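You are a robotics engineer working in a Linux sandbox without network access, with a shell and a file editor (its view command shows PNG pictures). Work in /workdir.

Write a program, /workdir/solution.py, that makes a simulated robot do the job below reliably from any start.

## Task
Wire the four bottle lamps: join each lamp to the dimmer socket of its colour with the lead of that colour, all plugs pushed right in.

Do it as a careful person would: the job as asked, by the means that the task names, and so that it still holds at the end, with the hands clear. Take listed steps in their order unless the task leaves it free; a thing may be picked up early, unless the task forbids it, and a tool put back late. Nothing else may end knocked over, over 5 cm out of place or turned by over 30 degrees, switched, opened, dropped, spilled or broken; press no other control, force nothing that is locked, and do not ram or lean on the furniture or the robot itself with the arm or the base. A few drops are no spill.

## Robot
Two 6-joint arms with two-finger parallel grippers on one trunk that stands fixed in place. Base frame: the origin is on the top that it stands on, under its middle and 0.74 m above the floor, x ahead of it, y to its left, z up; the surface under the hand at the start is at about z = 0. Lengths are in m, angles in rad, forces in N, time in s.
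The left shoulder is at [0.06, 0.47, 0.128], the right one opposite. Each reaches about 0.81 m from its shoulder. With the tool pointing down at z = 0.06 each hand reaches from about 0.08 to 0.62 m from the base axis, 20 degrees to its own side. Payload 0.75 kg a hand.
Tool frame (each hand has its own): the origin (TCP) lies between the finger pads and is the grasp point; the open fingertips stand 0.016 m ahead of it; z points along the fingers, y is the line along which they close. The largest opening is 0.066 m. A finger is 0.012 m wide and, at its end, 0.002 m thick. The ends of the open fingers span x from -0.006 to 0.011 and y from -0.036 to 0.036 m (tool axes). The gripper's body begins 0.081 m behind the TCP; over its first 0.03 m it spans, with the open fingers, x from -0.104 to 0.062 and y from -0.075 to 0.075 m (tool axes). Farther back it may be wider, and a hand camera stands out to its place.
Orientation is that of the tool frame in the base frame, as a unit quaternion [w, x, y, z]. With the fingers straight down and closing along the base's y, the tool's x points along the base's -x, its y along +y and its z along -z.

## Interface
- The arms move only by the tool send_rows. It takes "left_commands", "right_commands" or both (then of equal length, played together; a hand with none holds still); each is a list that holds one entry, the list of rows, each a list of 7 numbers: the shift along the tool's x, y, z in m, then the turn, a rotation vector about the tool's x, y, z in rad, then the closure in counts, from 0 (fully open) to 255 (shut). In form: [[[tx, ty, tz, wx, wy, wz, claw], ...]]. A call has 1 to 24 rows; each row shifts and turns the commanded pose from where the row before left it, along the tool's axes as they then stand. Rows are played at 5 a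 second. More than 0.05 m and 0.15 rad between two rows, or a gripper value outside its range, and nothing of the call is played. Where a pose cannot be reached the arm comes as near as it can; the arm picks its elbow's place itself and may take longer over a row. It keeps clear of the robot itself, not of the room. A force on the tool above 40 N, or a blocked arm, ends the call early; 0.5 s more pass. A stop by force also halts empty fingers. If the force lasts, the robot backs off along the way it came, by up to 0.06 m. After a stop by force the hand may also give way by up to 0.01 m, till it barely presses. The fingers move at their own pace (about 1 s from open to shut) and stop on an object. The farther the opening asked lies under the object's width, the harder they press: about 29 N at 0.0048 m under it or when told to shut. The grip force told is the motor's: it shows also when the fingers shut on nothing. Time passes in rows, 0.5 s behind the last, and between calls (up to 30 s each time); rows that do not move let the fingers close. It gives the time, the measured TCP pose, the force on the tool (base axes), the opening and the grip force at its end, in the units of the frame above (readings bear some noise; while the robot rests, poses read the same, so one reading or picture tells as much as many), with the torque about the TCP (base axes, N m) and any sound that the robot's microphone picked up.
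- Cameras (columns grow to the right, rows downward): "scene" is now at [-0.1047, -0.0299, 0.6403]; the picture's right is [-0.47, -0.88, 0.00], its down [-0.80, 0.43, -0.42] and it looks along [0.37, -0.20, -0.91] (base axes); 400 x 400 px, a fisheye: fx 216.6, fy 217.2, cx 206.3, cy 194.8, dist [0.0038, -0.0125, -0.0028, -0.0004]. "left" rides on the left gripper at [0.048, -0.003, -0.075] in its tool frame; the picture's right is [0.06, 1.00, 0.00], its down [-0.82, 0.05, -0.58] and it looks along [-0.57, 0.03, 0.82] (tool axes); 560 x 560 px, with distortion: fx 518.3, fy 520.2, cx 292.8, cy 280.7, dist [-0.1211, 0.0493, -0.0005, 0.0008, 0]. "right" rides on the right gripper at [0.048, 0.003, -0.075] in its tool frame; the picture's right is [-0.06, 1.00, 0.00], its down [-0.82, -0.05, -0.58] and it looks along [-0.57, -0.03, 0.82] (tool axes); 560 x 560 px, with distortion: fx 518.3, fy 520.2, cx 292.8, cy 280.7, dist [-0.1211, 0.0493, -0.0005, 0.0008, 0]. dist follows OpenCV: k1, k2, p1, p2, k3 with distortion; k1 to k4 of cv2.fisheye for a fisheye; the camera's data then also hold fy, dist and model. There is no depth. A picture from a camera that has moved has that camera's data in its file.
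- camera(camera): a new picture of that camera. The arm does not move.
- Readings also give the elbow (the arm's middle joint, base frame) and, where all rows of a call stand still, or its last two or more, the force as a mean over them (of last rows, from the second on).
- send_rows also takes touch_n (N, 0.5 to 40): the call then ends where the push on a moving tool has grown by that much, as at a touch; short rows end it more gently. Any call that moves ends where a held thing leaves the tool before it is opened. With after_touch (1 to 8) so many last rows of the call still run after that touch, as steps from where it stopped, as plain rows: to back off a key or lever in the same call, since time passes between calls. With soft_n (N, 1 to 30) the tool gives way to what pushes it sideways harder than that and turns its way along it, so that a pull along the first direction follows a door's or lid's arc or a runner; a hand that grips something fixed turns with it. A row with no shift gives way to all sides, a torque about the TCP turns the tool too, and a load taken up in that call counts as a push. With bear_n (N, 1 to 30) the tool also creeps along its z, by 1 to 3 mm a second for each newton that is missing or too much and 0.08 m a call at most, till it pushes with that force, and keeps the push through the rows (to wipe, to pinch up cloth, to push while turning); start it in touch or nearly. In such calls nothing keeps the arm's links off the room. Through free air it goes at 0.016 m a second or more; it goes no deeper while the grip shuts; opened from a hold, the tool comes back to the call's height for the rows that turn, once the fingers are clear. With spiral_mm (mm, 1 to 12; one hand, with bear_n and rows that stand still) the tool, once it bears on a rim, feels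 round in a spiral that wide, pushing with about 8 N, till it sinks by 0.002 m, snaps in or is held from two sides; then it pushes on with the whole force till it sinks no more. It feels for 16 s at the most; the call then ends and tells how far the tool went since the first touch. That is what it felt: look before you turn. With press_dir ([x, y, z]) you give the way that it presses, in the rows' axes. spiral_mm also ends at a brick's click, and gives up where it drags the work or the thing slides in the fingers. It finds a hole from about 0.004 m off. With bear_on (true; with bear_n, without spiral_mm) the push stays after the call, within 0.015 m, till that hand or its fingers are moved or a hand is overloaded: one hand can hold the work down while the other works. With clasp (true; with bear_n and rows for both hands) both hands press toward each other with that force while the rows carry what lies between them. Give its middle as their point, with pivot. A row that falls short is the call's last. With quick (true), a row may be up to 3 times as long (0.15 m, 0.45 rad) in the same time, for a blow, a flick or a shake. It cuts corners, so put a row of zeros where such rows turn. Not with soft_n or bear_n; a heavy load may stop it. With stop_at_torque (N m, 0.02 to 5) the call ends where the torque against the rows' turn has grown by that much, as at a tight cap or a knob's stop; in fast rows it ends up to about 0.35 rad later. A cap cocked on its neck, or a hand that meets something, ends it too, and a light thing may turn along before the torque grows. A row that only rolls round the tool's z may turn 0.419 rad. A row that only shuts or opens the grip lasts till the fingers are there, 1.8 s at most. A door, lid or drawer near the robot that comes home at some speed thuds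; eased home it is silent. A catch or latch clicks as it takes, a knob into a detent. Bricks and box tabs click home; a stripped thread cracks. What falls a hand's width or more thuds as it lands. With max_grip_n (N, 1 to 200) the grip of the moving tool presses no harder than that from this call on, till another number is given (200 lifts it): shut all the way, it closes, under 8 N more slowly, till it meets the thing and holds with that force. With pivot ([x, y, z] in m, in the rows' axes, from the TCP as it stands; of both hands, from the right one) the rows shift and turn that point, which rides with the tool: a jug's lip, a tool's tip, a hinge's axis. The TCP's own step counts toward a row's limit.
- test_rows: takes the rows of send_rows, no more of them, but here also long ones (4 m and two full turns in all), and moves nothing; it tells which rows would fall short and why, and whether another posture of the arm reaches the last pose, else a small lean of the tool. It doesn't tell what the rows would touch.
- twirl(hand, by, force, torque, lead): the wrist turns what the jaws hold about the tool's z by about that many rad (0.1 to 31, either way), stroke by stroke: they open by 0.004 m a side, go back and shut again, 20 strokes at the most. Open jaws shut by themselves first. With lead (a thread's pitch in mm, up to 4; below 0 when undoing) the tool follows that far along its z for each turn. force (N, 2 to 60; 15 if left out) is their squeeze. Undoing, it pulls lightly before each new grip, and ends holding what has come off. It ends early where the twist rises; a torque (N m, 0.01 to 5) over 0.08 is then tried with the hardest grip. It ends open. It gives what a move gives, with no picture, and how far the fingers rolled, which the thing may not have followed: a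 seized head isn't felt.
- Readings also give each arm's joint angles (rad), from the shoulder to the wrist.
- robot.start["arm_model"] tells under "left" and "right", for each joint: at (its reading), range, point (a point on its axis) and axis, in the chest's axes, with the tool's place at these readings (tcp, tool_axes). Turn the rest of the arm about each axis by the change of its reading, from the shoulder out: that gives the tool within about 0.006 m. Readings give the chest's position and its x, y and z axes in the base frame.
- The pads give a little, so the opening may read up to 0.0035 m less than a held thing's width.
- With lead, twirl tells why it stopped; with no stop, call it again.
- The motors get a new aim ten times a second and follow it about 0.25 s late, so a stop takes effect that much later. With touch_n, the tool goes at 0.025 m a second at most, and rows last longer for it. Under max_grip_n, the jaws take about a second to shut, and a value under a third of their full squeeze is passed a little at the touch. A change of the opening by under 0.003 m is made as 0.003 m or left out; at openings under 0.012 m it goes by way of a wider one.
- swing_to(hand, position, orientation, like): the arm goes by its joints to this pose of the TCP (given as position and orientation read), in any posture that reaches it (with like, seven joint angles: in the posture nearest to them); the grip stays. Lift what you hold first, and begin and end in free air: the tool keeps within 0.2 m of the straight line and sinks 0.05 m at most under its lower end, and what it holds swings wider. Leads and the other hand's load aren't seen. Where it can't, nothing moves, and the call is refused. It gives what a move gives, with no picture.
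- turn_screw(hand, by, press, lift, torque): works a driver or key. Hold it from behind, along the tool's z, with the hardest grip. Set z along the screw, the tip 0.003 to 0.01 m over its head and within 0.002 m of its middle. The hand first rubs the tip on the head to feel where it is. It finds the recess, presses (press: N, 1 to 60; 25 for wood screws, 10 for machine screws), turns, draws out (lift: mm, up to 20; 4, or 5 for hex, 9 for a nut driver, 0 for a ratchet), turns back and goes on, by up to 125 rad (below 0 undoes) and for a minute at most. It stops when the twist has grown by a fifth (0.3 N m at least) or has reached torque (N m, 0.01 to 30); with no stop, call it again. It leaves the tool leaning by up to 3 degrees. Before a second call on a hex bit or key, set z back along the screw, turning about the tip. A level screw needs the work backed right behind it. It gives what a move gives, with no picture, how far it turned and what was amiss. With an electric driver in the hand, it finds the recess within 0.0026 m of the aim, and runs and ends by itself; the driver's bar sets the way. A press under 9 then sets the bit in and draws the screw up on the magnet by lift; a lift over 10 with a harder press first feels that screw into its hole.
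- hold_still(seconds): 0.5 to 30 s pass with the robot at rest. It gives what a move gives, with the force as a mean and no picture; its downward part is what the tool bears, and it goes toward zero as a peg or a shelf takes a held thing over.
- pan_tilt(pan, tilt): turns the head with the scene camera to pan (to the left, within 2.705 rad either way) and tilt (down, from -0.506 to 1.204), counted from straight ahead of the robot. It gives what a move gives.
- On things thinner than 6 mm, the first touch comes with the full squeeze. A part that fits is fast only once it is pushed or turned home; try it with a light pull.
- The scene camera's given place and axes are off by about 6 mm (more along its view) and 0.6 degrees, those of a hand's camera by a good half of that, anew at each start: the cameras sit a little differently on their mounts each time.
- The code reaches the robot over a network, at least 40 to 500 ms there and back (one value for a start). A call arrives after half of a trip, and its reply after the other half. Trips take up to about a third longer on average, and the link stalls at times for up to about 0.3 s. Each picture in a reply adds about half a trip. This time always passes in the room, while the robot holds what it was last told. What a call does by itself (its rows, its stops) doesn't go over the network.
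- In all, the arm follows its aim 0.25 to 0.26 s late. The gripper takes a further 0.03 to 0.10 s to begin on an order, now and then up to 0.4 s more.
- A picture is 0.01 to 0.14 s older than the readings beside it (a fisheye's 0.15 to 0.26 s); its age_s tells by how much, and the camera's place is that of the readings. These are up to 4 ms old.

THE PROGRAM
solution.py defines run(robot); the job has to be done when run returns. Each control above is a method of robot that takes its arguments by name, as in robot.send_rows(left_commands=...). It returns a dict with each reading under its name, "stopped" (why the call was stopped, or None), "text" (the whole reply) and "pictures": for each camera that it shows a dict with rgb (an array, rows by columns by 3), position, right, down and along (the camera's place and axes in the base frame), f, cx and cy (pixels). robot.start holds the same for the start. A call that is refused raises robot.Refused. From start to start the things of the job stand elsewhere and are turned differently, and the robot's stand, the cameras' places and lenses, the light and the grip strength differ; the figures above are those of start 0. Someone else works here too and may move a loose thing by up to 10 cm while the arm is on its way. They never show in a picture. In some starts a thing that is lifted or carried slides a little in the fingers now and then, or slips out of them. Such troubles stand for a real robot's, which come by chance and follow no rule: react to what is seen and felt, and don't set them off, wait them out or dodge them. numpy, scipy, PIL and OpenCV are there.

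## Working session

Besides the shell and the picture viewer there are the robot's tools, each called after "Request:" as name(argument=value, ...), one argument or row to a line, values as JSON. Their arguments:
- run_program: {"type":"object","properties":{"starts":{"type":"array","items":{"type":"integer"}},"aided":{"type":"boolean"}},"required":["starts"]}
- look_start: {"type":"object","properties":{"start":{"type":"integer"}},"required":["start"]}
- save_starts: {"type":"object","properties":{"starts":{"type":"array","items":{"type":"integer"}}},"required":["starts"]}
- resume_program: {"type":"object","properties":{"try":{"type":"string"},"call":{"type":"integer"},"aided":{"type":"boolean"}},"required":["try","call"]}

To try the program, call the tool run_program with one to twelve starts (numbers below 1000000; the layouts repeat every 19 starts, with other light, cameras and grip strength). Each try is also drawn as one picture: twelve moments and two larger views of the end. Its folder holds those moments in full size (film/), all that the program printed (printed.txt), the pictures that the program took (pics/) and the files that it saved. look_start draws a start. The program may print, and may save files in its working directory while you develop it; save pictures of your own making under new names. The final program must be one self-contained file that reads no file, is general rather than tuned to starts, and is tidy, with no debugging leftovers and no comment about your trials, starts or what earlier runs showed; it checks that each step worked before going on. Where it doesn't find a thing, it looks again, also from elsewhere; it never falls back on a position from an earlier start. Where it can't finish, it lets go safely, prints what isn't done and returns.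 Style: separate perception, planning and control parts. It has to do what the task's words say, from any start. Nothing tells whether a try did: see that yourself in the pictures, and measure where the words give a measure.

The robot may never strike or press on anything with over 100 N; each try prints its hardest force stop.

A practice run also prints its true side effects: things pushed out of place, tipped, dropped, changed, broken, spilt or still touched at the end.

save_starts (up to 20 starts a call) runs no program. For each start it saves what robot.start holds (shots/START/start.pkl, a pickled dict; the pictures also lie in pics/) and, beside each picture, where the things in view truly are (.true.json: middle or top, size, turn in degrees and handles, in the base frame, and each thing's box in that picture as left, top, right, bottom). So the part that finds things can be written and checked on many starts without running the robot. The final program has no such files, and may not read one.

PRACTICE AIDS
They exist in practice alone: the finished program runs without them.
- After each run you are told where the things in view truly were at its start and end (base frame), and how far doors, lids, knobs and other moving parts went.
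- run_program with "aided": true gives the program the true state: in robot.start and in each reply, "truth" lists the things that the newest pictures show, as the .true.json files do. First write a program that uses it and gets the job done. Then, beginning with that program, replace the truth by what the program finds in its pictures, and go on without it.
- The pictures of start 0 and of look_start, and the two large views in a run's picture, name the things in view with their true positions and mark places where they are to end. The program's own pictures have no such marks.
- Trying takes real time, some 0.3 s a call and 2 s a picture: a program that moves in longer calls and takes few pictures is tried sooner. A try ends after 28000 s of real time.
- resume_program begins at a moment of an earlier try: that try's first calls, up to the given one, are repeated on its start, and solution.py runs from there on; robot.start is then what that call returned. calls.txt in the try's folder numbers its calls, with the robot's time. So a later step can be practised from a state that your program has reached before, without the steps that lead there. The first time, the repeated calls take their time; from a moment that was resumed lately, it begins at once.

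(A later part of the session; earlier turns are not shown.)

View /workdir/view/m.png

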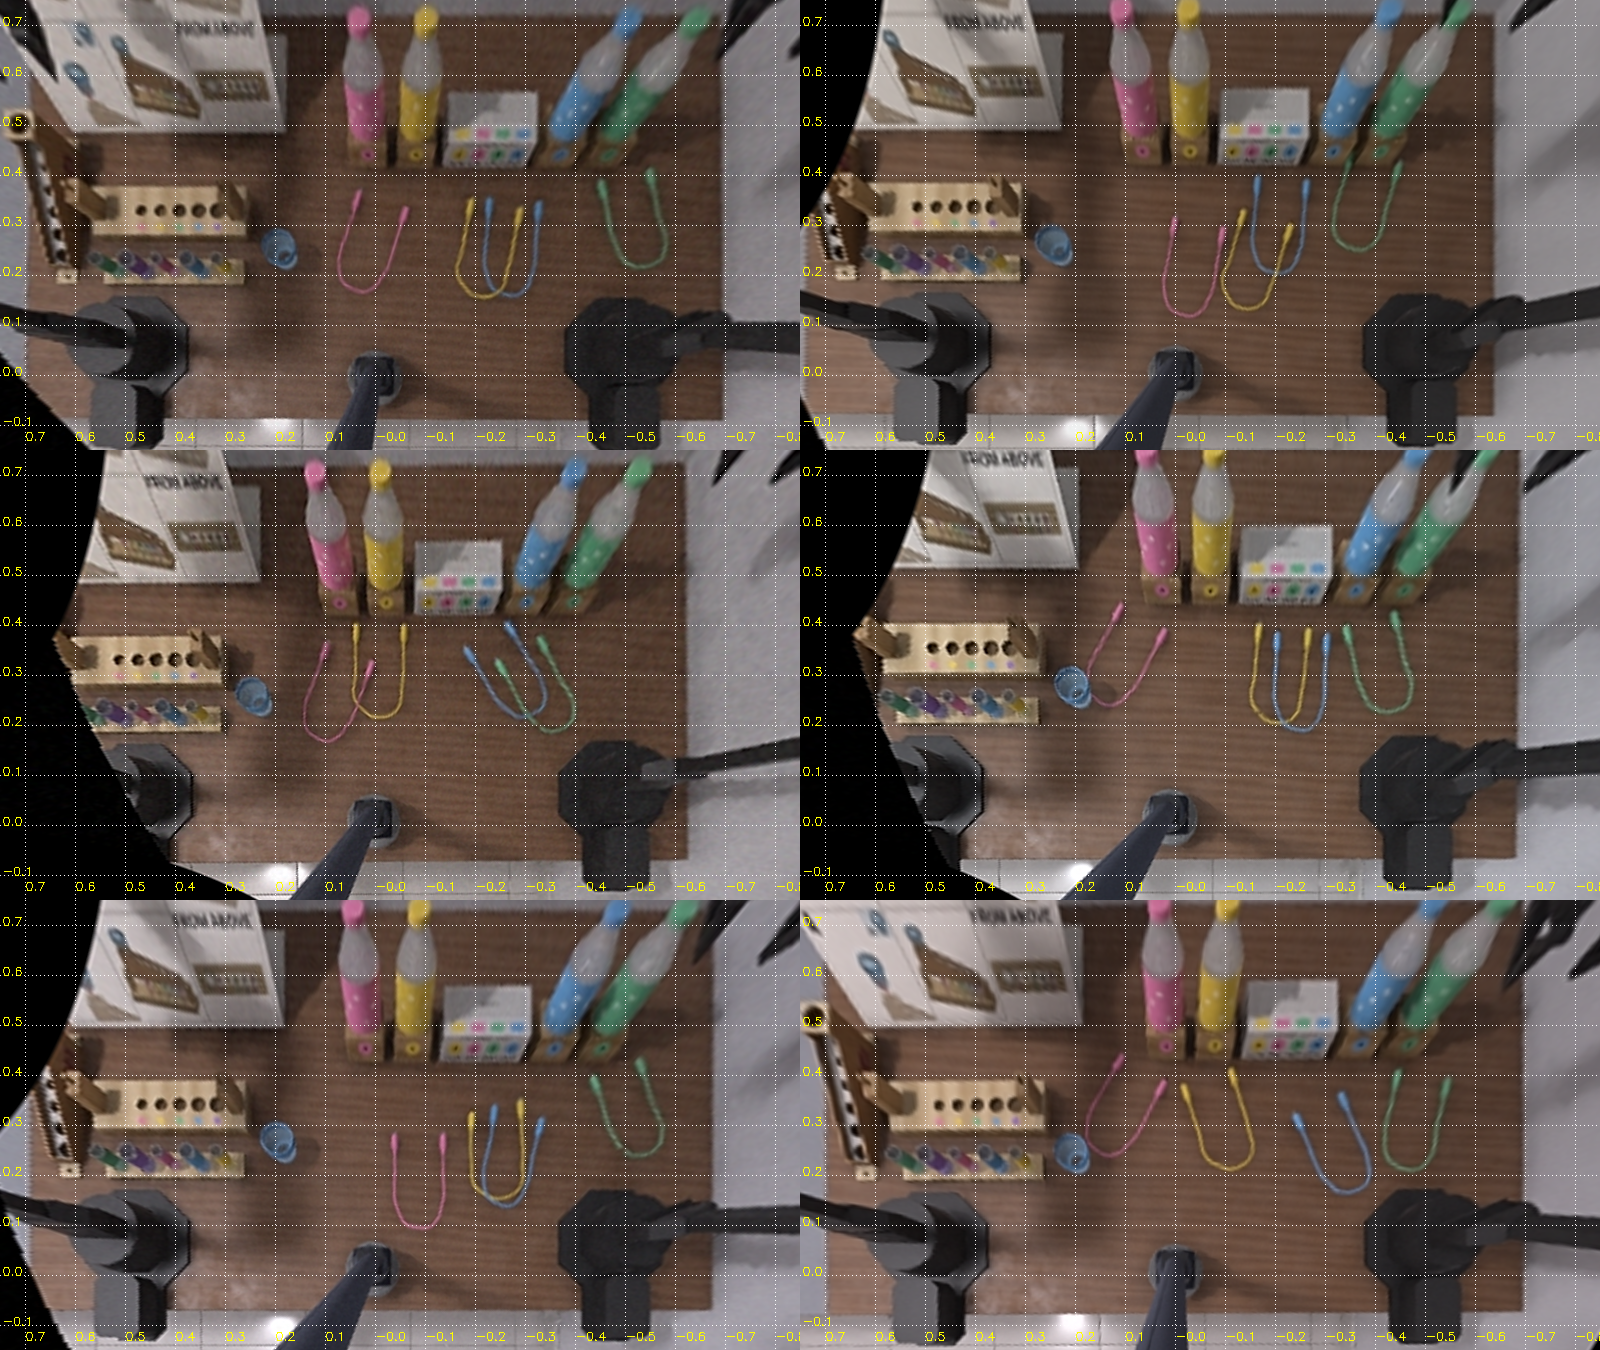

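View /workdir/view/m2.png

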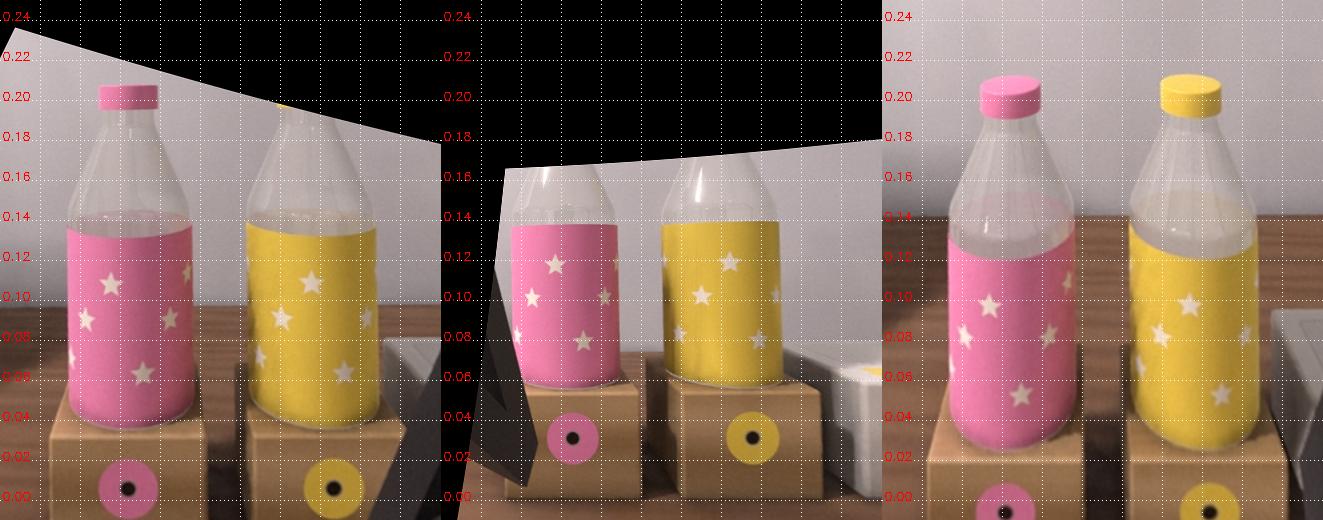

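```bash
cd /workdir && ls && cat geo.py && cat det.py && cat kin.py
```

```text
ba.py
det.py
fiterr.py
fric.py
geo.py
kin.py
mont.py
pics
runs
shots
solution.py
start0
view
import numpy as np, cv2, pickle, json
from scipy.spatial.transform import Rotation as Rot
def quatR(q): return Rot.from_quat([q[1],q[2],q[3],q[0]]).as_matrix()
class Cam:
    def __init__(s,pic):
        s.p=np.array(pic['position'],float)
        R=np.array([pic['right'],pic['down'],pic['along']],float).T
        s.R=Rot.from_matrix(R).as_matrix()
        s.K=np.array([[pic['f'],0,pic['cx']],[0,pic['fy'],pic['cy']],[0,0,1.]]); s.D=np.array(pic['dist'],float); s.fish=pic['model']=='fisheye'
        s.rgb=pic.get('rgb')
    def projc(s,X):
        X=np.atleast_2d(X).astype(float)
        if s.fish: return cv2.fisheye.projectPoints(X[None],np.zeros(3),np.zeros(3),s.K,s.D)[0][0]
        return cv2.projectPoints(X,np.zeros(3),np.zeros(3),s.K,s.D)[0][:,0]
    def proj(s,P): return s.projc((np.atleast_2d(P)-s.p)@s.R)
    def raysc(s,uv):
        uv=np.atleast_2d(uv).astype(float)
        if s.fish: n=cv2.fisheye.undistortPoints(uv[None],s.K,s.D)[0]
        else: n=cv2.undistortPoints(uv[:,None],s.K,s.D)[:,0]
        d=np.c_[n,np.ones(len(n))]; return d/np.linalg.norm(d,axis=1)[:,None]
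    def rays(s,uv): return s.raysc(uv)@s.R.T
    def onz(s,uv,z):
        d=s.rays(uv); return s.p+d*((z-s.p[2])/d[:,2])[:,None]
from geo import *
from scipy import ndimage as ndi
COL=('pink','yellow','green','blue')
def masks(rgb):
    im=cv2.GaussianBlur(rgb.astype(np.float32)/255,(0,0),0.8)
    h,s,v=cv2.split(cv2.cvtColor(im,cv2.COLOR_RGB2HSV))
    lit=v>0.2
    return dict(pink=lit&(((h>330)|(h<4))&(s>0.3)|(h>295)&(h<=330)&(s>0.17)),
      yellow=lit&(h<68)&((h>41)&(s>0.36)|(h>36)&(s>0.6)),
      green=lit&(h>85)&(h<175)&(s>0.2), blue=lit&(h>180)&(h<228)&(s>0.26))
def sample(img,uv):
    uv=np.asarray(uv,np.float32); sh=uv.shape[:-1]
    o=cv2.remap(img,uv.reshape(-1,uv.shape[-2],2) if uv.ndim>2 else uv[None],None,cv2.INTER_LINEAR,borderMode=cv2.BORDER_REPLICATE)
    return o.reshape(sh+img.shape[2:])
def edges(img,mask,pts,nrm,reach):
    """subpixel point where the mask colour ends along each outward normal"""
    st=0.25; t=np.arange(-reach-4,reach+4+1e-6,st)
    uv=pts[:,None]+t[None,:,None]*nrm[:,None]
    M=sample(mask.astype(np.float32),uv)>0.5; C=sample(img,uv)
    out=np.full(len(pts),np.nan); Bs=np.zeros((len(pts),3))
    for i in range(len(pts)):
        k=np.nonzero(M[i,:-1]&~M[i,1:])[0]; k=k[(k>=14)&(k<len(t)-15)]
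        if not len(k): continue
        k=k[np.argmin(abs(t[k]))]
        if not((uv[i,k]>4).all() and (uv[i,k]<img.shape[0]-5).all()): continue
        for it in range(2):
            F=C[i,max(k-13,0):k-8].mean(0);B=C[i,k+9:k+14].mean(0); d=F-B
            if d@d<1e-3: k=-1;break
            a=np.clip((C[i,k-9:k+10]-B)@d/(d@d),0,1)
            e=t[k-9]-st/2+a.sum()*st
            k=int(np.clip(round((e-t[0])/st),14,len(t)-15))
        if k>=0: out[i]=e; Bs[i]=B
    return out,Bs
def holes(rgb,M):
    img=rgb.astype(np.float32)/255; v=cv2.GaussianBlur(img,(0,0),0.6).max(2); out=[]
    for c in COL:
        lab,n=ndi.label(~M[c])
        for i,sl in enumerate(ndi.find_objects(lab)):
            m=lab[sl]==i+1; A=m.sum()
            if A<4 or A>2500: continue
            if min(sl[0].start,sl[1].start)<4 or max(sl[0].stop,sl[1].stop)>556: continue
            s2=(slice(sl[0].start-3,sl[0].stop+3),slice(sl[1].start-3,sl[1].stop+3))
            m=ndi.binary_dilation(lab[s2]==i+1,iterations=1); ring=ndi.binary_dilation(m,iterations=2)&~m
            b=np.median(v[s2][ring]); lo=v[s2][m].min()
            if lo>0.55*b: continue
            w=np.clip((0.5*(b+lo)+0.15*(b-lo)-v[s2])/(0.3*(b-lo)),0,1)*m
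            yy,xx=np.mgrid[s2]; out.append((c,np.array([(w*xx).sum(),(w*yy).sum()])/w.sum(),w.sum()))
    return out
def plugblobs(cam,M,res=0.001):
    xs=np.arange(0.1,0.5,res); ys=np.arange(-0.62,0.25,res)
    X,Y=np.meshgrid(xs,ys,indexing='ij'); P=np.stack([X,Y,X*0+0.006],-1).reshape(-1,3)
    Pc=(P-cam.p)@cam.R; ok=(Pc[:,2]>0.03)&(np.hypot(Pc[:,0],Pc[:,1])<0.9*Pc[:,2])
    uv=np.full((len(P),2),-9,np.float32); uv[ok]=cam.projc(Pc[ok]); uv=uv.reshape(X.shape+(2,))
    out=[]
    for c in COL:
        T=cv2.remap(M[c].astype(np.float32),uv,None,cv2.INTER_LINEAR)>0.5
        O=cv2.morphologyEx(T.astype(np.uint8),cv2.MORPH_OPEN,cv2.getStructuringElement(cv2.MORPH_ELLIPSE,(9,9)))
        n,lab,st,ce=cv2.connectedComponentsWithStats(O)
        for i in range(1,n):
            if 200<st[i,4]<900:
                m=lab==i
                u=uv[m]
                if u.min()<6 or u.max()>553: continue
                p=np.array([X[m].mean(),Y[m].mean(),0.006]); out.append((c,cam.proj(p)[0],p,st[i,4]))
    return out
from geo import *
J=[0,1,3,4,5,6]
def rod(w,a):
    K=np.array([[0,-w[2],w[1]],[w[2],0,-w[0]],[-w[1],w[0],0]]); return np.eye(3)+np.sin(a)*K+(1-np.cos(a))*K@K
class Arm:
    def __init__(s,st,h):
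        m=st['arm_model'][h]; c=np.array(st['chest position'])
        s.at=np.array(m['at'])[J]; s.pt=np.array(m['point'])[J]+c; s.ax=np.array(m['axis'])[J]; s.ax/=np.linalg.norm(s.ax,axis=1)[:,None]
        s.tcp=np.array(m['tcp'])+c; s.R=Rot.from_matrix(np.array(m['tool_axes']).T).as_matrix()
    def fk(s,q,full=False):
        R=np.eye(3);t=np.zeros(3);P=[];A=[]
        for p,w,a in zip(s.pt,s.ax,q-s.at):
            P.append(R@p+t);A.append(R@w)
            Rj=rod(w,a); t=t+R@(p-Rj@p); R=R@Rj
        if full: return R@s.tcp+t,R@s.R,np.array(P),np.array(A)
        return R@s.tcp+t,R@s.R
def ik(A,p,R,q):
    q=np.array(q,float)
    for i in range(30):
        p0,R0,P,Ax=A.fk(q,True); e=np.r_[p-p0,Rot.from_matrix(R@R0.T).as_rotvec()]
        if np.abs(e).max()<1e-7: break
        Jm=np.r_[np.cross(Ax,p0-P).T,Ax.T]; d=np.linalg.solve(Jm,e); q+=d*min(1,0.4/abs(d).max())
    return q
```

```bash
cd /workdir && cat ba.py && cat fiterr.py && cat solution.py && ls view | head -100
```

```text
from det import *
from scipy.optimize import least_squares
from scipy.spatial import ConvexHull
from scipy.sparse import lil_matrix
import copy,sys
np.set_printoptions(precision=4,suppress=True,linewidth=170)
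def moved(cam,x):
    c=copy.copy(cam); c.R=cam.R@Rot.from_rotvec(x[:3]).as_matrix(); c.p=cam.p+cam.R@x[3:6]; return c
def fproj(c,P):
    X=(P-c.p)@c.R; x=X[:,0]/X[:,2]; y=X[:,1]/X[:,2]; r=x*x+y*y; k1,k2,p1,p2,k3=c.D
    g=1+r*(k1+r*(k2+r*k3))
    return np.stack([c.K[0,0]*(x*g+2*p1*x*y+p2*(r+2*x*x))+c.K[0,2],c.K[1,1]*(y*g+p1*(r+2*y*y)+2*p2*x*y)+c.K[1,2]],1)
def run(path,nv,fixed=None):
    D=pickle.load(open(path,'rb')); L=[D['log'][i] for i in nv]
    plugs=[]
    for e in L:
        for t in e['truth']:
            if 'plug' in t['name'] and not any(p[0]==t['name'].split()[0] and np.linalg.norm(p[1]-t['centre'])<0.02 for p in plugs): plugs.append((t['name'].split()[0],np.array(t['centre']),np.radians(t['yaw']+90)))
    V=[]
    for e in L:
        cam=Cam(e['pic']); M=masks(cam.rgb); V.append(dict(cam=cam,M=M,img=cam.rgb.astype(np.float32)/255,H=holes(cam.rgb,M),B=plugblobs(cam,M),h=e['cam'],read=e['read']))
    for h in ('right','left'):
        ob=[]
        for v in V:
            if v['h']!=h: continue
            for c,u,p,a in v['B']:
                k=[(np.linalg.norm(v['cam'].proj(q[1])[0]-u),q[1]) for q in plugs if q[0]==c and np.linalg.norm(q[1]-p)<0.05]
                if k: ob.append((v['cam'],u,min(k,key=lambda t:t[0])[1]))
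        if not ob: continue
        x=least_squares(lambda x:np.concatenate([fproj(moved(c,x),q[None])[0]-u for c,u,q in ob]+[x[3:]/0.002]),np.zeros(6),loss='cauchy',f_scale=4).x
        print(h,'const',np.degrees(x[:3]),x[3:]*1000)
        for v in V:
            if v['h']==h: v['x']=x.copy()
    # sockets
    S={}
    for v in V:
        c=moved(v['cam'],v['x']); v['HH']=[]
        for col,u,a in v['H']:
            d=c.rays(u)[0]; p=c.p+d*(0.44-c.p[0])/d[0]
            S.setdefault(col,[]).append((v,u,p))
    socks=[]
    for col in COL:
        y=np.array([p[1] for v,u,p in S[col]]); mid=(y.min()+y.max())/2
        for side in (0,1):
            ob=[o for o in S[col] if (o[2][1]>mid)==side]
            A=np.zeros((3,3));b=np.zeros(3)
            for v,u,p in ob:
                c=moved(v['cam'],v['x']); d=c.rays(u)[0];M=np.eye(3)-np.outer(d,d);A+=M;b+=M@c.p
                v['HH'].append((len(socks),u))
            socks.append((col,np.linalg.solve(A,b)))
    n=len(V); npl=len(plugs)
    X=np.concatenate([np.concatenate([v['x'] for v in V]),np.concatenate([[*p,0] for c,p in socks]),np.concatenate([[p[1][0],p[1][1],p[2]] for p in plugs]),[0.012,0.006,-0.014,0.013]])
    def un(X): return X[:6*n].reshape(n,6),X[6*n:6*n+32].reshape(8,4),X[6*n+32:-4].reshape(npl,3),X[-4:]
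    def discpts(s,R,ang): return s[:3]+R*(np.cos(ang)[:,None]*np.array([-np.sin(s[3]),np.cos(s[3]),0])+np.sin(ang)[:,None]*np.array([0,0,1]))
    def plugpts(p,dm,f,ang):
        d=np.array([np.cos(p[2]),np.sin(p[2]),0]); s=np.array([-d[1],d[0],0])
        return np.array([p[0],p[1],0.006])+(dm[2]+f*(dm[3]-dm[2]))[:,None]*d+dm[1]*(np.cos(ang)[:,None]*s+np.sin(ang)[:,None]*np.array([0,0,1]))
    for it,reach in enumerate((0,10,5,3,2)):
        xs,ss,ps,dm=un(X); O=[]
        for i,v in enumerate(V):
            c=moved(v['cam'],xs[i])
            for k,u in v['HH']: O.append(('h',i,k,u))
            if it==0:
                for col,u,p,a in v['B']:
                    for k,q in enumerate(plugs):
                        if q[0]==col and np.linalg.norm(c.proj(q[1])[0]-u)<25: O.append(('b',i,k,u))
                continue
            for k,u in v['HH']:
                ang=np.linspace(0,2*np.pi,32,endpoint=False); U=fproj(c,discpts(ss[k],dm[0],ang)); T=np.roll(U,-1,0)-np.roll(U,1,0)
                N=np.c_[T[:,1],-T[:,0]]; N/=np.linalg.norm(N,axis=1)[:,None]; N*=np.sign(((U-U.mean(0))*N).sum(1))[:,None]
                e,B=edges(v['img'],v['M'][socks[k][0]],U,N,reach); ok=np.isfinite(e)&(B.max(1)>0.25)
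                if ok.sum()>5: O.append(('d',i,k,ang[ok],N[ok],(U+e[:,None]*N)[ok]))
            for k,q in enumerate(plugs):
                pc=(q[1]-c.p)@c.R
                if pc[2]<0.04 or np.hypot(*pc[:2])>0.7*pc[2]: continue
                ang=np.tile(np.linspace(0,2*np.pi,48,endpoint=False),2); f=np.repeat([0.,1],48)
                U=fproj(c,plugpts(ps[k],dm,f,ang)); hv=ConvexHull(U).vertices; F=[];A=[];N=[]
                for a,b in zip(hv,np.roll(hv,-1)):
                    t=U[b]-U[a]; nn=np.array([t[1],-t[0]])/np.linalg.norm(t)
                    if f[a]!=f[b]:
                        for w in np.linspace(0.15,0.85,8): F.append(w);A.append(ang[a]);N.append(nn)
                    elif a%2==0: F.append(f[a]);A.append(ang[a]+np.angle(np.exp(1j*(ang[b]-ang[a])))/2);N.append(nn)
                F,A,N=map(np.array,(F,A,N)); U=fproj(c,plugpts(ps[k],dm,F,A))
                e,B=edges(v['img'],v['M'][q[0]],U,N,reach); ok=np.isfinite(e)
                if ok.sum()>14: O.append(('p',i,k,F[ok],A[ok],N[ok],(U+e[:,None]*N)[ok]))
        def res(X,sp=None):
            xs,ss,ps,dm=un(X); cs=[moved(v['cam'],xs[i]) for i,v in enumerate(V)]; r=[]
            for o in O:
                c=cs[o[1]];k=o[2]
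                if o[0]=='h': q=(fproj(c,ss[k,None,:3])[0]-o[3])*3
                elif o[0]=='b': q=(fproj(c,np.array([[ps[k,0],ps[k,1],0.006]]))[0]-o[3])*0.3
                elif o[0]=='d': q=((fproj(c,discpts(ss[k],dm[0],o[3]))-o[5])*o[4]).sum(1)*2
                else: q=((fproj(c,plugpts(ps[k],dm,o[3],o[4]))-o[6])*o[5]).sum(1)
                r.append(q)
                if sp is not None: sp.append((len(q),list(range(6*o[1],6*o[1]+6))+(list(range(6*n+4*k,6*n+4*k+4)) if o[0] in 'hd' else list(range(6*n+32+3*k,6*n+35+3*k)))+list(range(len(X)-4,len(X)))))
            return np.concatenate(r)
        X0=np.concatenate([np.concatenate([v['x'] for v in V]),np.concatenate([[*p,0] for c,p in socks]),np.concatenate([[p[1][0],p[1][1],p[2]] for p in plugs]),[0.012,0.006,-0.014,0.013]])
        W=np.concatenate([np.tile([30,30,30,100,100,100],n),np.tile([1,1,1,3],8),np.tile([3000,3000,100],npl),[10,10,10,10]]).astype(float)
        sp=[];r=res(X,sp); J=lil_matrix((len(r)+len(X),len(X)),dtype=int); a=0
        for m,cols in sp: J[a:a+m,cols]=1; a+=m
        for j in range(len(X)): J[a+j,j]=1
        from scipy.optimize._numdiff import approx_derivative
        for g in range(5):
            r=res(X); w=1/np.sqrt(1+(r/(3 if it<2 else 1))**2); f=lambda X:np.r_[res(X)*w,(X-X0)*W]
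            Jm=approx_derivative(f,X,method='2-point',abs_step=1e-7,sparsity=J); X=X-np.linalg.solve((Jm.T@Jm).toarray(),Jm.T@f(X))
        print(it,len(r),np.median(abs(res(X))))
    xs,ss,ps,dm=un(X)
    print('dims',dm*1000)
    for (c,p),s in sorted(zip(socks,ss),key=lambda t:t[1][1]): print(c,s[:3]*1000,np.degrees(s[3]).round(1))
    C=np.linalg.inv((Jm.T@Jm).toarray()); sd=np.sqrt(np.diag(C))[:6*n].reshape(n,6)
    out=[]
    for i,v in enumerate(V):
        h=v['h']; c=moved(v['cam'],xs[i]); Rt=quatR(v['read'][h+'_orientation']); pt=np.array(v['read'][h+'_position'])
        dR=c.R@v['cam'].R.T; tcp=c.p+dR@(pt-v['cam'].p)
        print(i,h[0],'rot(tool)',np.degrees(Rt.T@Rot.from_matrix(dR).as_rotvec()).round(1),'rot(base)',np.degrees(Rot.from_matrix(dR).as_rotvec()).round(1),'tcp',((tcp-pt)*1000).round(1),'sd',np.degrees(sd[i,:3].max()).round(1),(sd[i,3:].max()*1000).round(1),np.round(v['read'][h+'_joint angles'],2)[[0,1,3,4,5,6]])
        out.append(dict(h=h,cam=v['cam'],true=c,read=v['read'],cov=C[6*i:6*i+6,6*i:6*i+6],x=xs[i]))
    pickle.dump(dict(views=out,start=D['start'],socks=ss,cols=[c for c,p in socks]),open(path.replace('log.pkl','ba.pkl').replace('runs/','view/').replace('/ba','_ba'),'wb'))
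if __name__=='__main__':
    run('runs/004_start4/log.pkl',list(range(0,27)))
    run('runs/004_start0/log.pkl',list(range(0,17)))
    run('runs/004_start15/log.pkl',list(range(0,17)))
from kin import *
from scipy.optimize import least_squares
np.set_printoptions(precision=2,suppress=True,linewidth=170)
for n in (4,0,15):
    D=pickle.load(open(f'view/004_start{n}_ba.pkl','rb')); A=Arm(D['start'],'right')
    V=[v for v in D['views'] if v['h']=='right' and np.sqrt(np.diag(v['cov'])[:3].max())<0.007]
    print('FK err',np.array([np.linalg.norm(A.fk(np.array(v['read']['right_joint angles'])[J])[0]-v['read']['right_position']) for v in V])*1000)
    for mode in ('off','off+mount','off+mount+flex','off+mount+flex+base'):
        def res(x,raw=False):
            r=[]
            for v in V:
                q=np.array(v['read']['right_joint angles'])[J]; p0,R0,P,Ax=A.fk(q,True)
                tau=np.array([np.cross(p0*0.4+P[4]*0.6-P[j],[0,0,-1])@Ax[j] for j in range(6)])
                p1,R1=A.fk(q+x[:6]+x[12:18]*tau); dR=R1@R0.T
                c=v['cam']; pc=p1+dR@(c.p-p0); Rc=dR@c.R
                pc=pc+Rc@x[9:12]; Rc=Rc@Rot.from_rotvec(x[6:9]).as_matrix()
                Rb=Rot.from_rotvec(x[18:21]).as_matrix(); pc=Rb@(pc-A.pt[0])+A.pt[0]+x[21:24]; Rc=Rb@Rc
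                e=np.r_[Rot.from_matrix(v['true'].R.T@Rc).as_rotvec(),c.R.T@(pc-v['true'].p)]
                r.append(e if raw else np.linalg.solve(np.linalg.cholesky(v['cov']+np.diag([0.002]*3+[0.0005]*3)**2),e))
            if raw: return np.array(r)
            w=np.r_[[5]*6,[100 if 'mount' in mode else 1e6]*3,[200 if 'mount' in mode else 1e6]*3,[3 if 'flex' in mode else 1e6]*6,[20 if 'base' in mode else 1e6]*3,[100 if 'base' in mode else 1e6]*3]
            return np.r_[np.concatenate(r),x*w]
        s=least_squares(res,np.zeros(24)); x=s.x; r=res(x,True)
        print(n,mode,'cost',round(s.cost,1),'rms',np.degrees(r[:,:3].std(0)),r[:,3:].std(0)*1000,'\n    off',np.degrees(x[:6]),'mount',np.degrees(x[6:9]),x[9:12]*1000,'flex',np.degrees(x[12:18]),'base',np.degrees(x[18:21]),x[21:]*1000)
import numpy as np, pickle
from scipy.spatial.transform import Rotation as Rot

def quatR(q): return Rot.from_quat([q[1],q[2],q[3],q[0]]).as_matrix()
DOWN=np.diag([-1.,1,-1])
def toolR(yaw,tilt,roll=0):
    return Rot.from_euler('ZXY',[yaw,roll,-tilt],degrees=True).as_matrix()@DOWN
LOG=[]
def run(robot):
    st=robot.start
    C={h:[np.array(st[h+'_position']),quatR(st[h+'_orientation'])] for h in ('left','right')}
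    def mk(h,p,R,claw,step):
        cp,cR=C[h]
        rv=Rot.from_matrix(cR.T@R).as_rotvec()
        n=int(max(1,np.ceil(np.linalg.norm(p-cp)/step),np.ceil(np.linalg.norm(rv)/0.12)))
        rows=[];Rk=cR
        for k in range(n):
            rows.append([*map(float,Rk.T@((p-cp)/n)),*map(float,rv/n),claw]); Rk=Rk@Rot.from_rotvec(rv/n).as_matrix()
        return rows
    def log(r,tag):
        LOG.append(dict(tag=tag,read={k:v for k,v in r.items() if k not in('pictures','truth')},cmd=list(C['right'])))
    def go(p,R,claw=200,step=0.035,still=0,tag='go',**kw):
        h='right';p=np.array(p,float)
        rows=mk(h,p,R,claw,step)+[[0,0,0,0,0,0,claw]]*still
        r=robot.send_rows(**{h+'_commands':[rows]},**kw)
        C[h]=[p,R]; log(r,tag)
    go([0.28,-0.25,0.2],toolR(0,20))
    for p,yaw,t in (([0.22,-0.1,0.12],0,25),([0.2,0.0,0.1],0,0),([0.15,-0.2,0.1],0,30),([0.1,-0.25,0.1],0,0),([0.27,0.03,0.02],0,38),([0.25,-0.47,0.02],0,38),([0.2,-0.47,0.02],0,0),([0.3,-0.55,0.02],30,38),([0.3,-0.55,0.02],-30,38),([0.398,0.065,0.042],0,40),([0.3,-0.45,0.02],0,40),([0.27,-0.4,0.02],-20,40)):
        print(p,yaw,t,robot.test_rows(right_commands=[mk('right',np.array(p),toolR(yaw,t),200,0.03)])['text'])
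    rng=np.random.default_rng(0)
    for p0 in ([0.33,-0.22,0.07],[0.34,-0.42,0.07]):
        p0=np.array(p0); R=toolR(0,40)
        go(p0,R,tag='big')
        for s in (0.5,0.5,1,2,4): log(robot.hold_still(seconds=s),'hold')
        for ax in range(3):
            for sg in (1,1,1,1,1,1,-1,-1,-1,-1,-1,-1,-1,-1,-1,1,1,1):
                d=np.zeros(3); d[ax]=0.002*sg
                go(C['right'][0]+d,R,tag='s%d'%ax)
            log(robot.hold_still(seconds=3),'hold')
        for k in range(25):
            go(p0+rng.uniform(-1,1,3)*0.01,R@Rot.from_rotvec(rng.normal(size=3)*0.015).as_matrix(),tag='rnd',still=2*(k%2))
    pickle.dump(dict(log=LOG,start=st),open('log.pkl','wb'))
004_start0_ba.pkl
004_start15_ba.pkl
004_start4_ba.pkl
m.png
m2.png
rights.png
s0.png
scenes.png
```

```bash
cd /workdir && ls shots/0 shots/0/pics runs/004_start4 runs/004_start4/pics | head -120; cat shots/0/pics/*scene*.true.json | head -80; cat mont.py
```

```text
runs/004_start4:
calls.txt
film
film.png
log.pkl
pics
printed.txt
solution.py

runs/004_start4/pics:
000_left.json
000_left.png
000_right.json
000_right.png
000_scene.json
000_scene.png
001_right.json
001_right.png
003_right.json
003_right.png
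006_right.json
006_right.png
008_right.json
008_right.png
011_right.json
011_right.png
013_right.json
013_right.png
016_right.json
016_right.png
018_right.json
018_right.png
021_right.json
021_right.png
023_right.json
023_right.png
026_right.json
026_right.png
028_right.json
028_right.png
031_right.json
031_right.png
033_right.json
033_right.png
036_right.json
036_right.png
038_right.json
038_right.png
041_right.json
041_right.png
043_right.json
043_right.png
046_right.json
046_right.png
048_right.json
048_right.png
051_right.json
051_right.png
053_right.json
053_right.png
057_left.json
057_left.png
060_left.json
060_left.png
062_left.json
062_left.png
064_left.json
064_left.png
067_left.json
067_left.png
070_left.json
070_left.png
072_left.json
072_left.png
073_scene.json
073_scene.png

shots/0:
pics
start.pkl

shots/0/pics:
000_left.json
000_left.png
000_left.true.json
000_right.json
000_right.png
000_right.true.json
000_scene.json
000_scene.png
000_scene.true.json
{"time_s": 0.0, "things": [{"name": "pink lead", "centre": [0.188, -0.016, 0.003], "corners": [[0.13, 0.0, 0.002], [0.141, -0.059, 0.002], [0.28, -0.04, 0.006], [0.255, 0.052, 0.006]], "top_z": 0.006, "box": [135, 181, 179, 225]}, {"name": "yellow lead", "centre": [0.223, -0.23, 0.004], "corners": [[0.167, -0.215, 0.006], [0.179, -0.277, 0.002], [0.302, -0.276, 0.006], [0.304, -0.155, 0.006]], "top_z": 0.006, "box": [184, 149, 232, 186]}, {"name": "yellow plug", "centre": [0.322, -0.27, 0.006], "size": [0.012, 0.012, 0.046], "yaw": -75.0, "tilt": 90, "foot_top_z": [-0.001, 0.012]}, {"name": "blue lead", "centre": [0.189, -0.156, 0.003], "corners": [[0.127, -0.171, 0.002], [0.258, -0.223, 0.006], [0.281, -0.127, 0.006], [0.142, -0.117, 0.002]], "top_z": 0.006, "box": [179, 164, 214, 205]}, {"name": "blue plug",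 "centre": [0.278, -0.227, 0.006], "size": [0.012, 0.012, 0.046], "yaw": -103.0, "tilt": 90, "foot_top_z": [0.0, 0.012]}, {"name": "green lead", "centre": [0.262, -0.385, 0.003], "corners": [[0.212, -0.354, 0.002], [0.209, -0.42, 0.002], [0.347, -0.428, 0.006], [0.341, -0.332, 0.006]], "top_z": 0.006, "box": [221, 127, 261, 161]}, {"name": "green plug", "centre": [0.362, -0.331, 0.006], "size": [0.012, 0.012, 0.046], "yaw": -87.0, "tilt": 90, "foot_top_z": [0.0, 0.012]}, {"name": "green plug", "centre": [0.367, -0.426, 0.006], "size": [0.012, 0.012, 0.046], "yaw": -87.0, "tilt": 90, "foot_top_z": [0.0, 0.012]}, {"name": "sorter base", "centre": [0.315, 0.39, 0.051], "size": [0.29, 0.09, 0.102], "yaw": -90.0, "tilt": 0, "foot_top_z": [0.0, 0.102], "box": [13, 194, 89, 257]}, {"name": "coin sorter leaflet", "centre": [0.584, 0.39, 0.133], "size": [0.42, 0.193, 0.265], "yaw": -90.0, "tilt": 0, "foot_top_z": [0.0, 0.265], "box": [-20, 87, 98, 211]}, {"name": "green coin tube", "centre": [0.208, 0.498, 0.035], "size": [0.025, 0.025, 0.06], "yaw": 90.0, "tilt": 0, "foot_top_z": [0.005, 0.065], "box": [26, 253, 41, 264]}, {"name": "purple coin tube", "centre": [0.208, 0.444, 0.035], "size": [0.03, 0.03, 0.06], "yaw": 90.0, "tilt": 0, "foot_top_z": [0.005, 0.065], "box": [36, 246, 51, 260]}, {"name": "pink coin tube", "centre": [0.208, 0.39, 0.035], "size": [0.021, 0.021, 0.06], "yaw": 90.0, "tilt": 0, "foot_top_z": [0.005, 0.065], "box": [46, 242, 60, 252]}, {"name": "tube holder", "centre": [0.208, 0.39, 0.007], "size": [0.27, 0.048, 0.014], "yaw": -90.0, "tilt": 0, "foot_top_z": [0.0, 0.014], "box": [29, 223, 95, 280]}, {"name": "blue coin tube", "centre": [0.208, 0.336, 0.035], "size": [0.028, 0.028, 0.06], "yaw": 90.0, "tilt": 0, "foot_top_z": [0.005, 0.065], "box": [57, 236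, 73, 248]}, {"name": "yellow coin tube", "centre": [0.208, 0.282, 0.035], "size": [0.023, 0.023, 0.06], "yaw": 90.0, "tilt": 0, "foot_top_z": [0.005, 0.065], "box": [70, 229, 84, 242]}]}import sys
from PIL import Image, ImageDraw
def mont(files,out,cols=3,size=560):
    rows=(len(files)+cols-1)//cols
    W=Image.new('RGB',(cols*size,rows*size))
    for i,f in enumerate(files):
        im=Image.open(f).convert('RGB').resize((size,size),Image.LANCZOS)
        ImageDraw.Draw(im).text((4,4),f.split('/')[-1],fill=(255,255,0))
        W.paste(im,((i%cols)*size,(i//cols)*size))
    W.save(out)
if __name__=='__main__':
    mont(sys.argv[4:],sys.argv[1],int(sys.argv[2]),int(sys.argv[3]))
```

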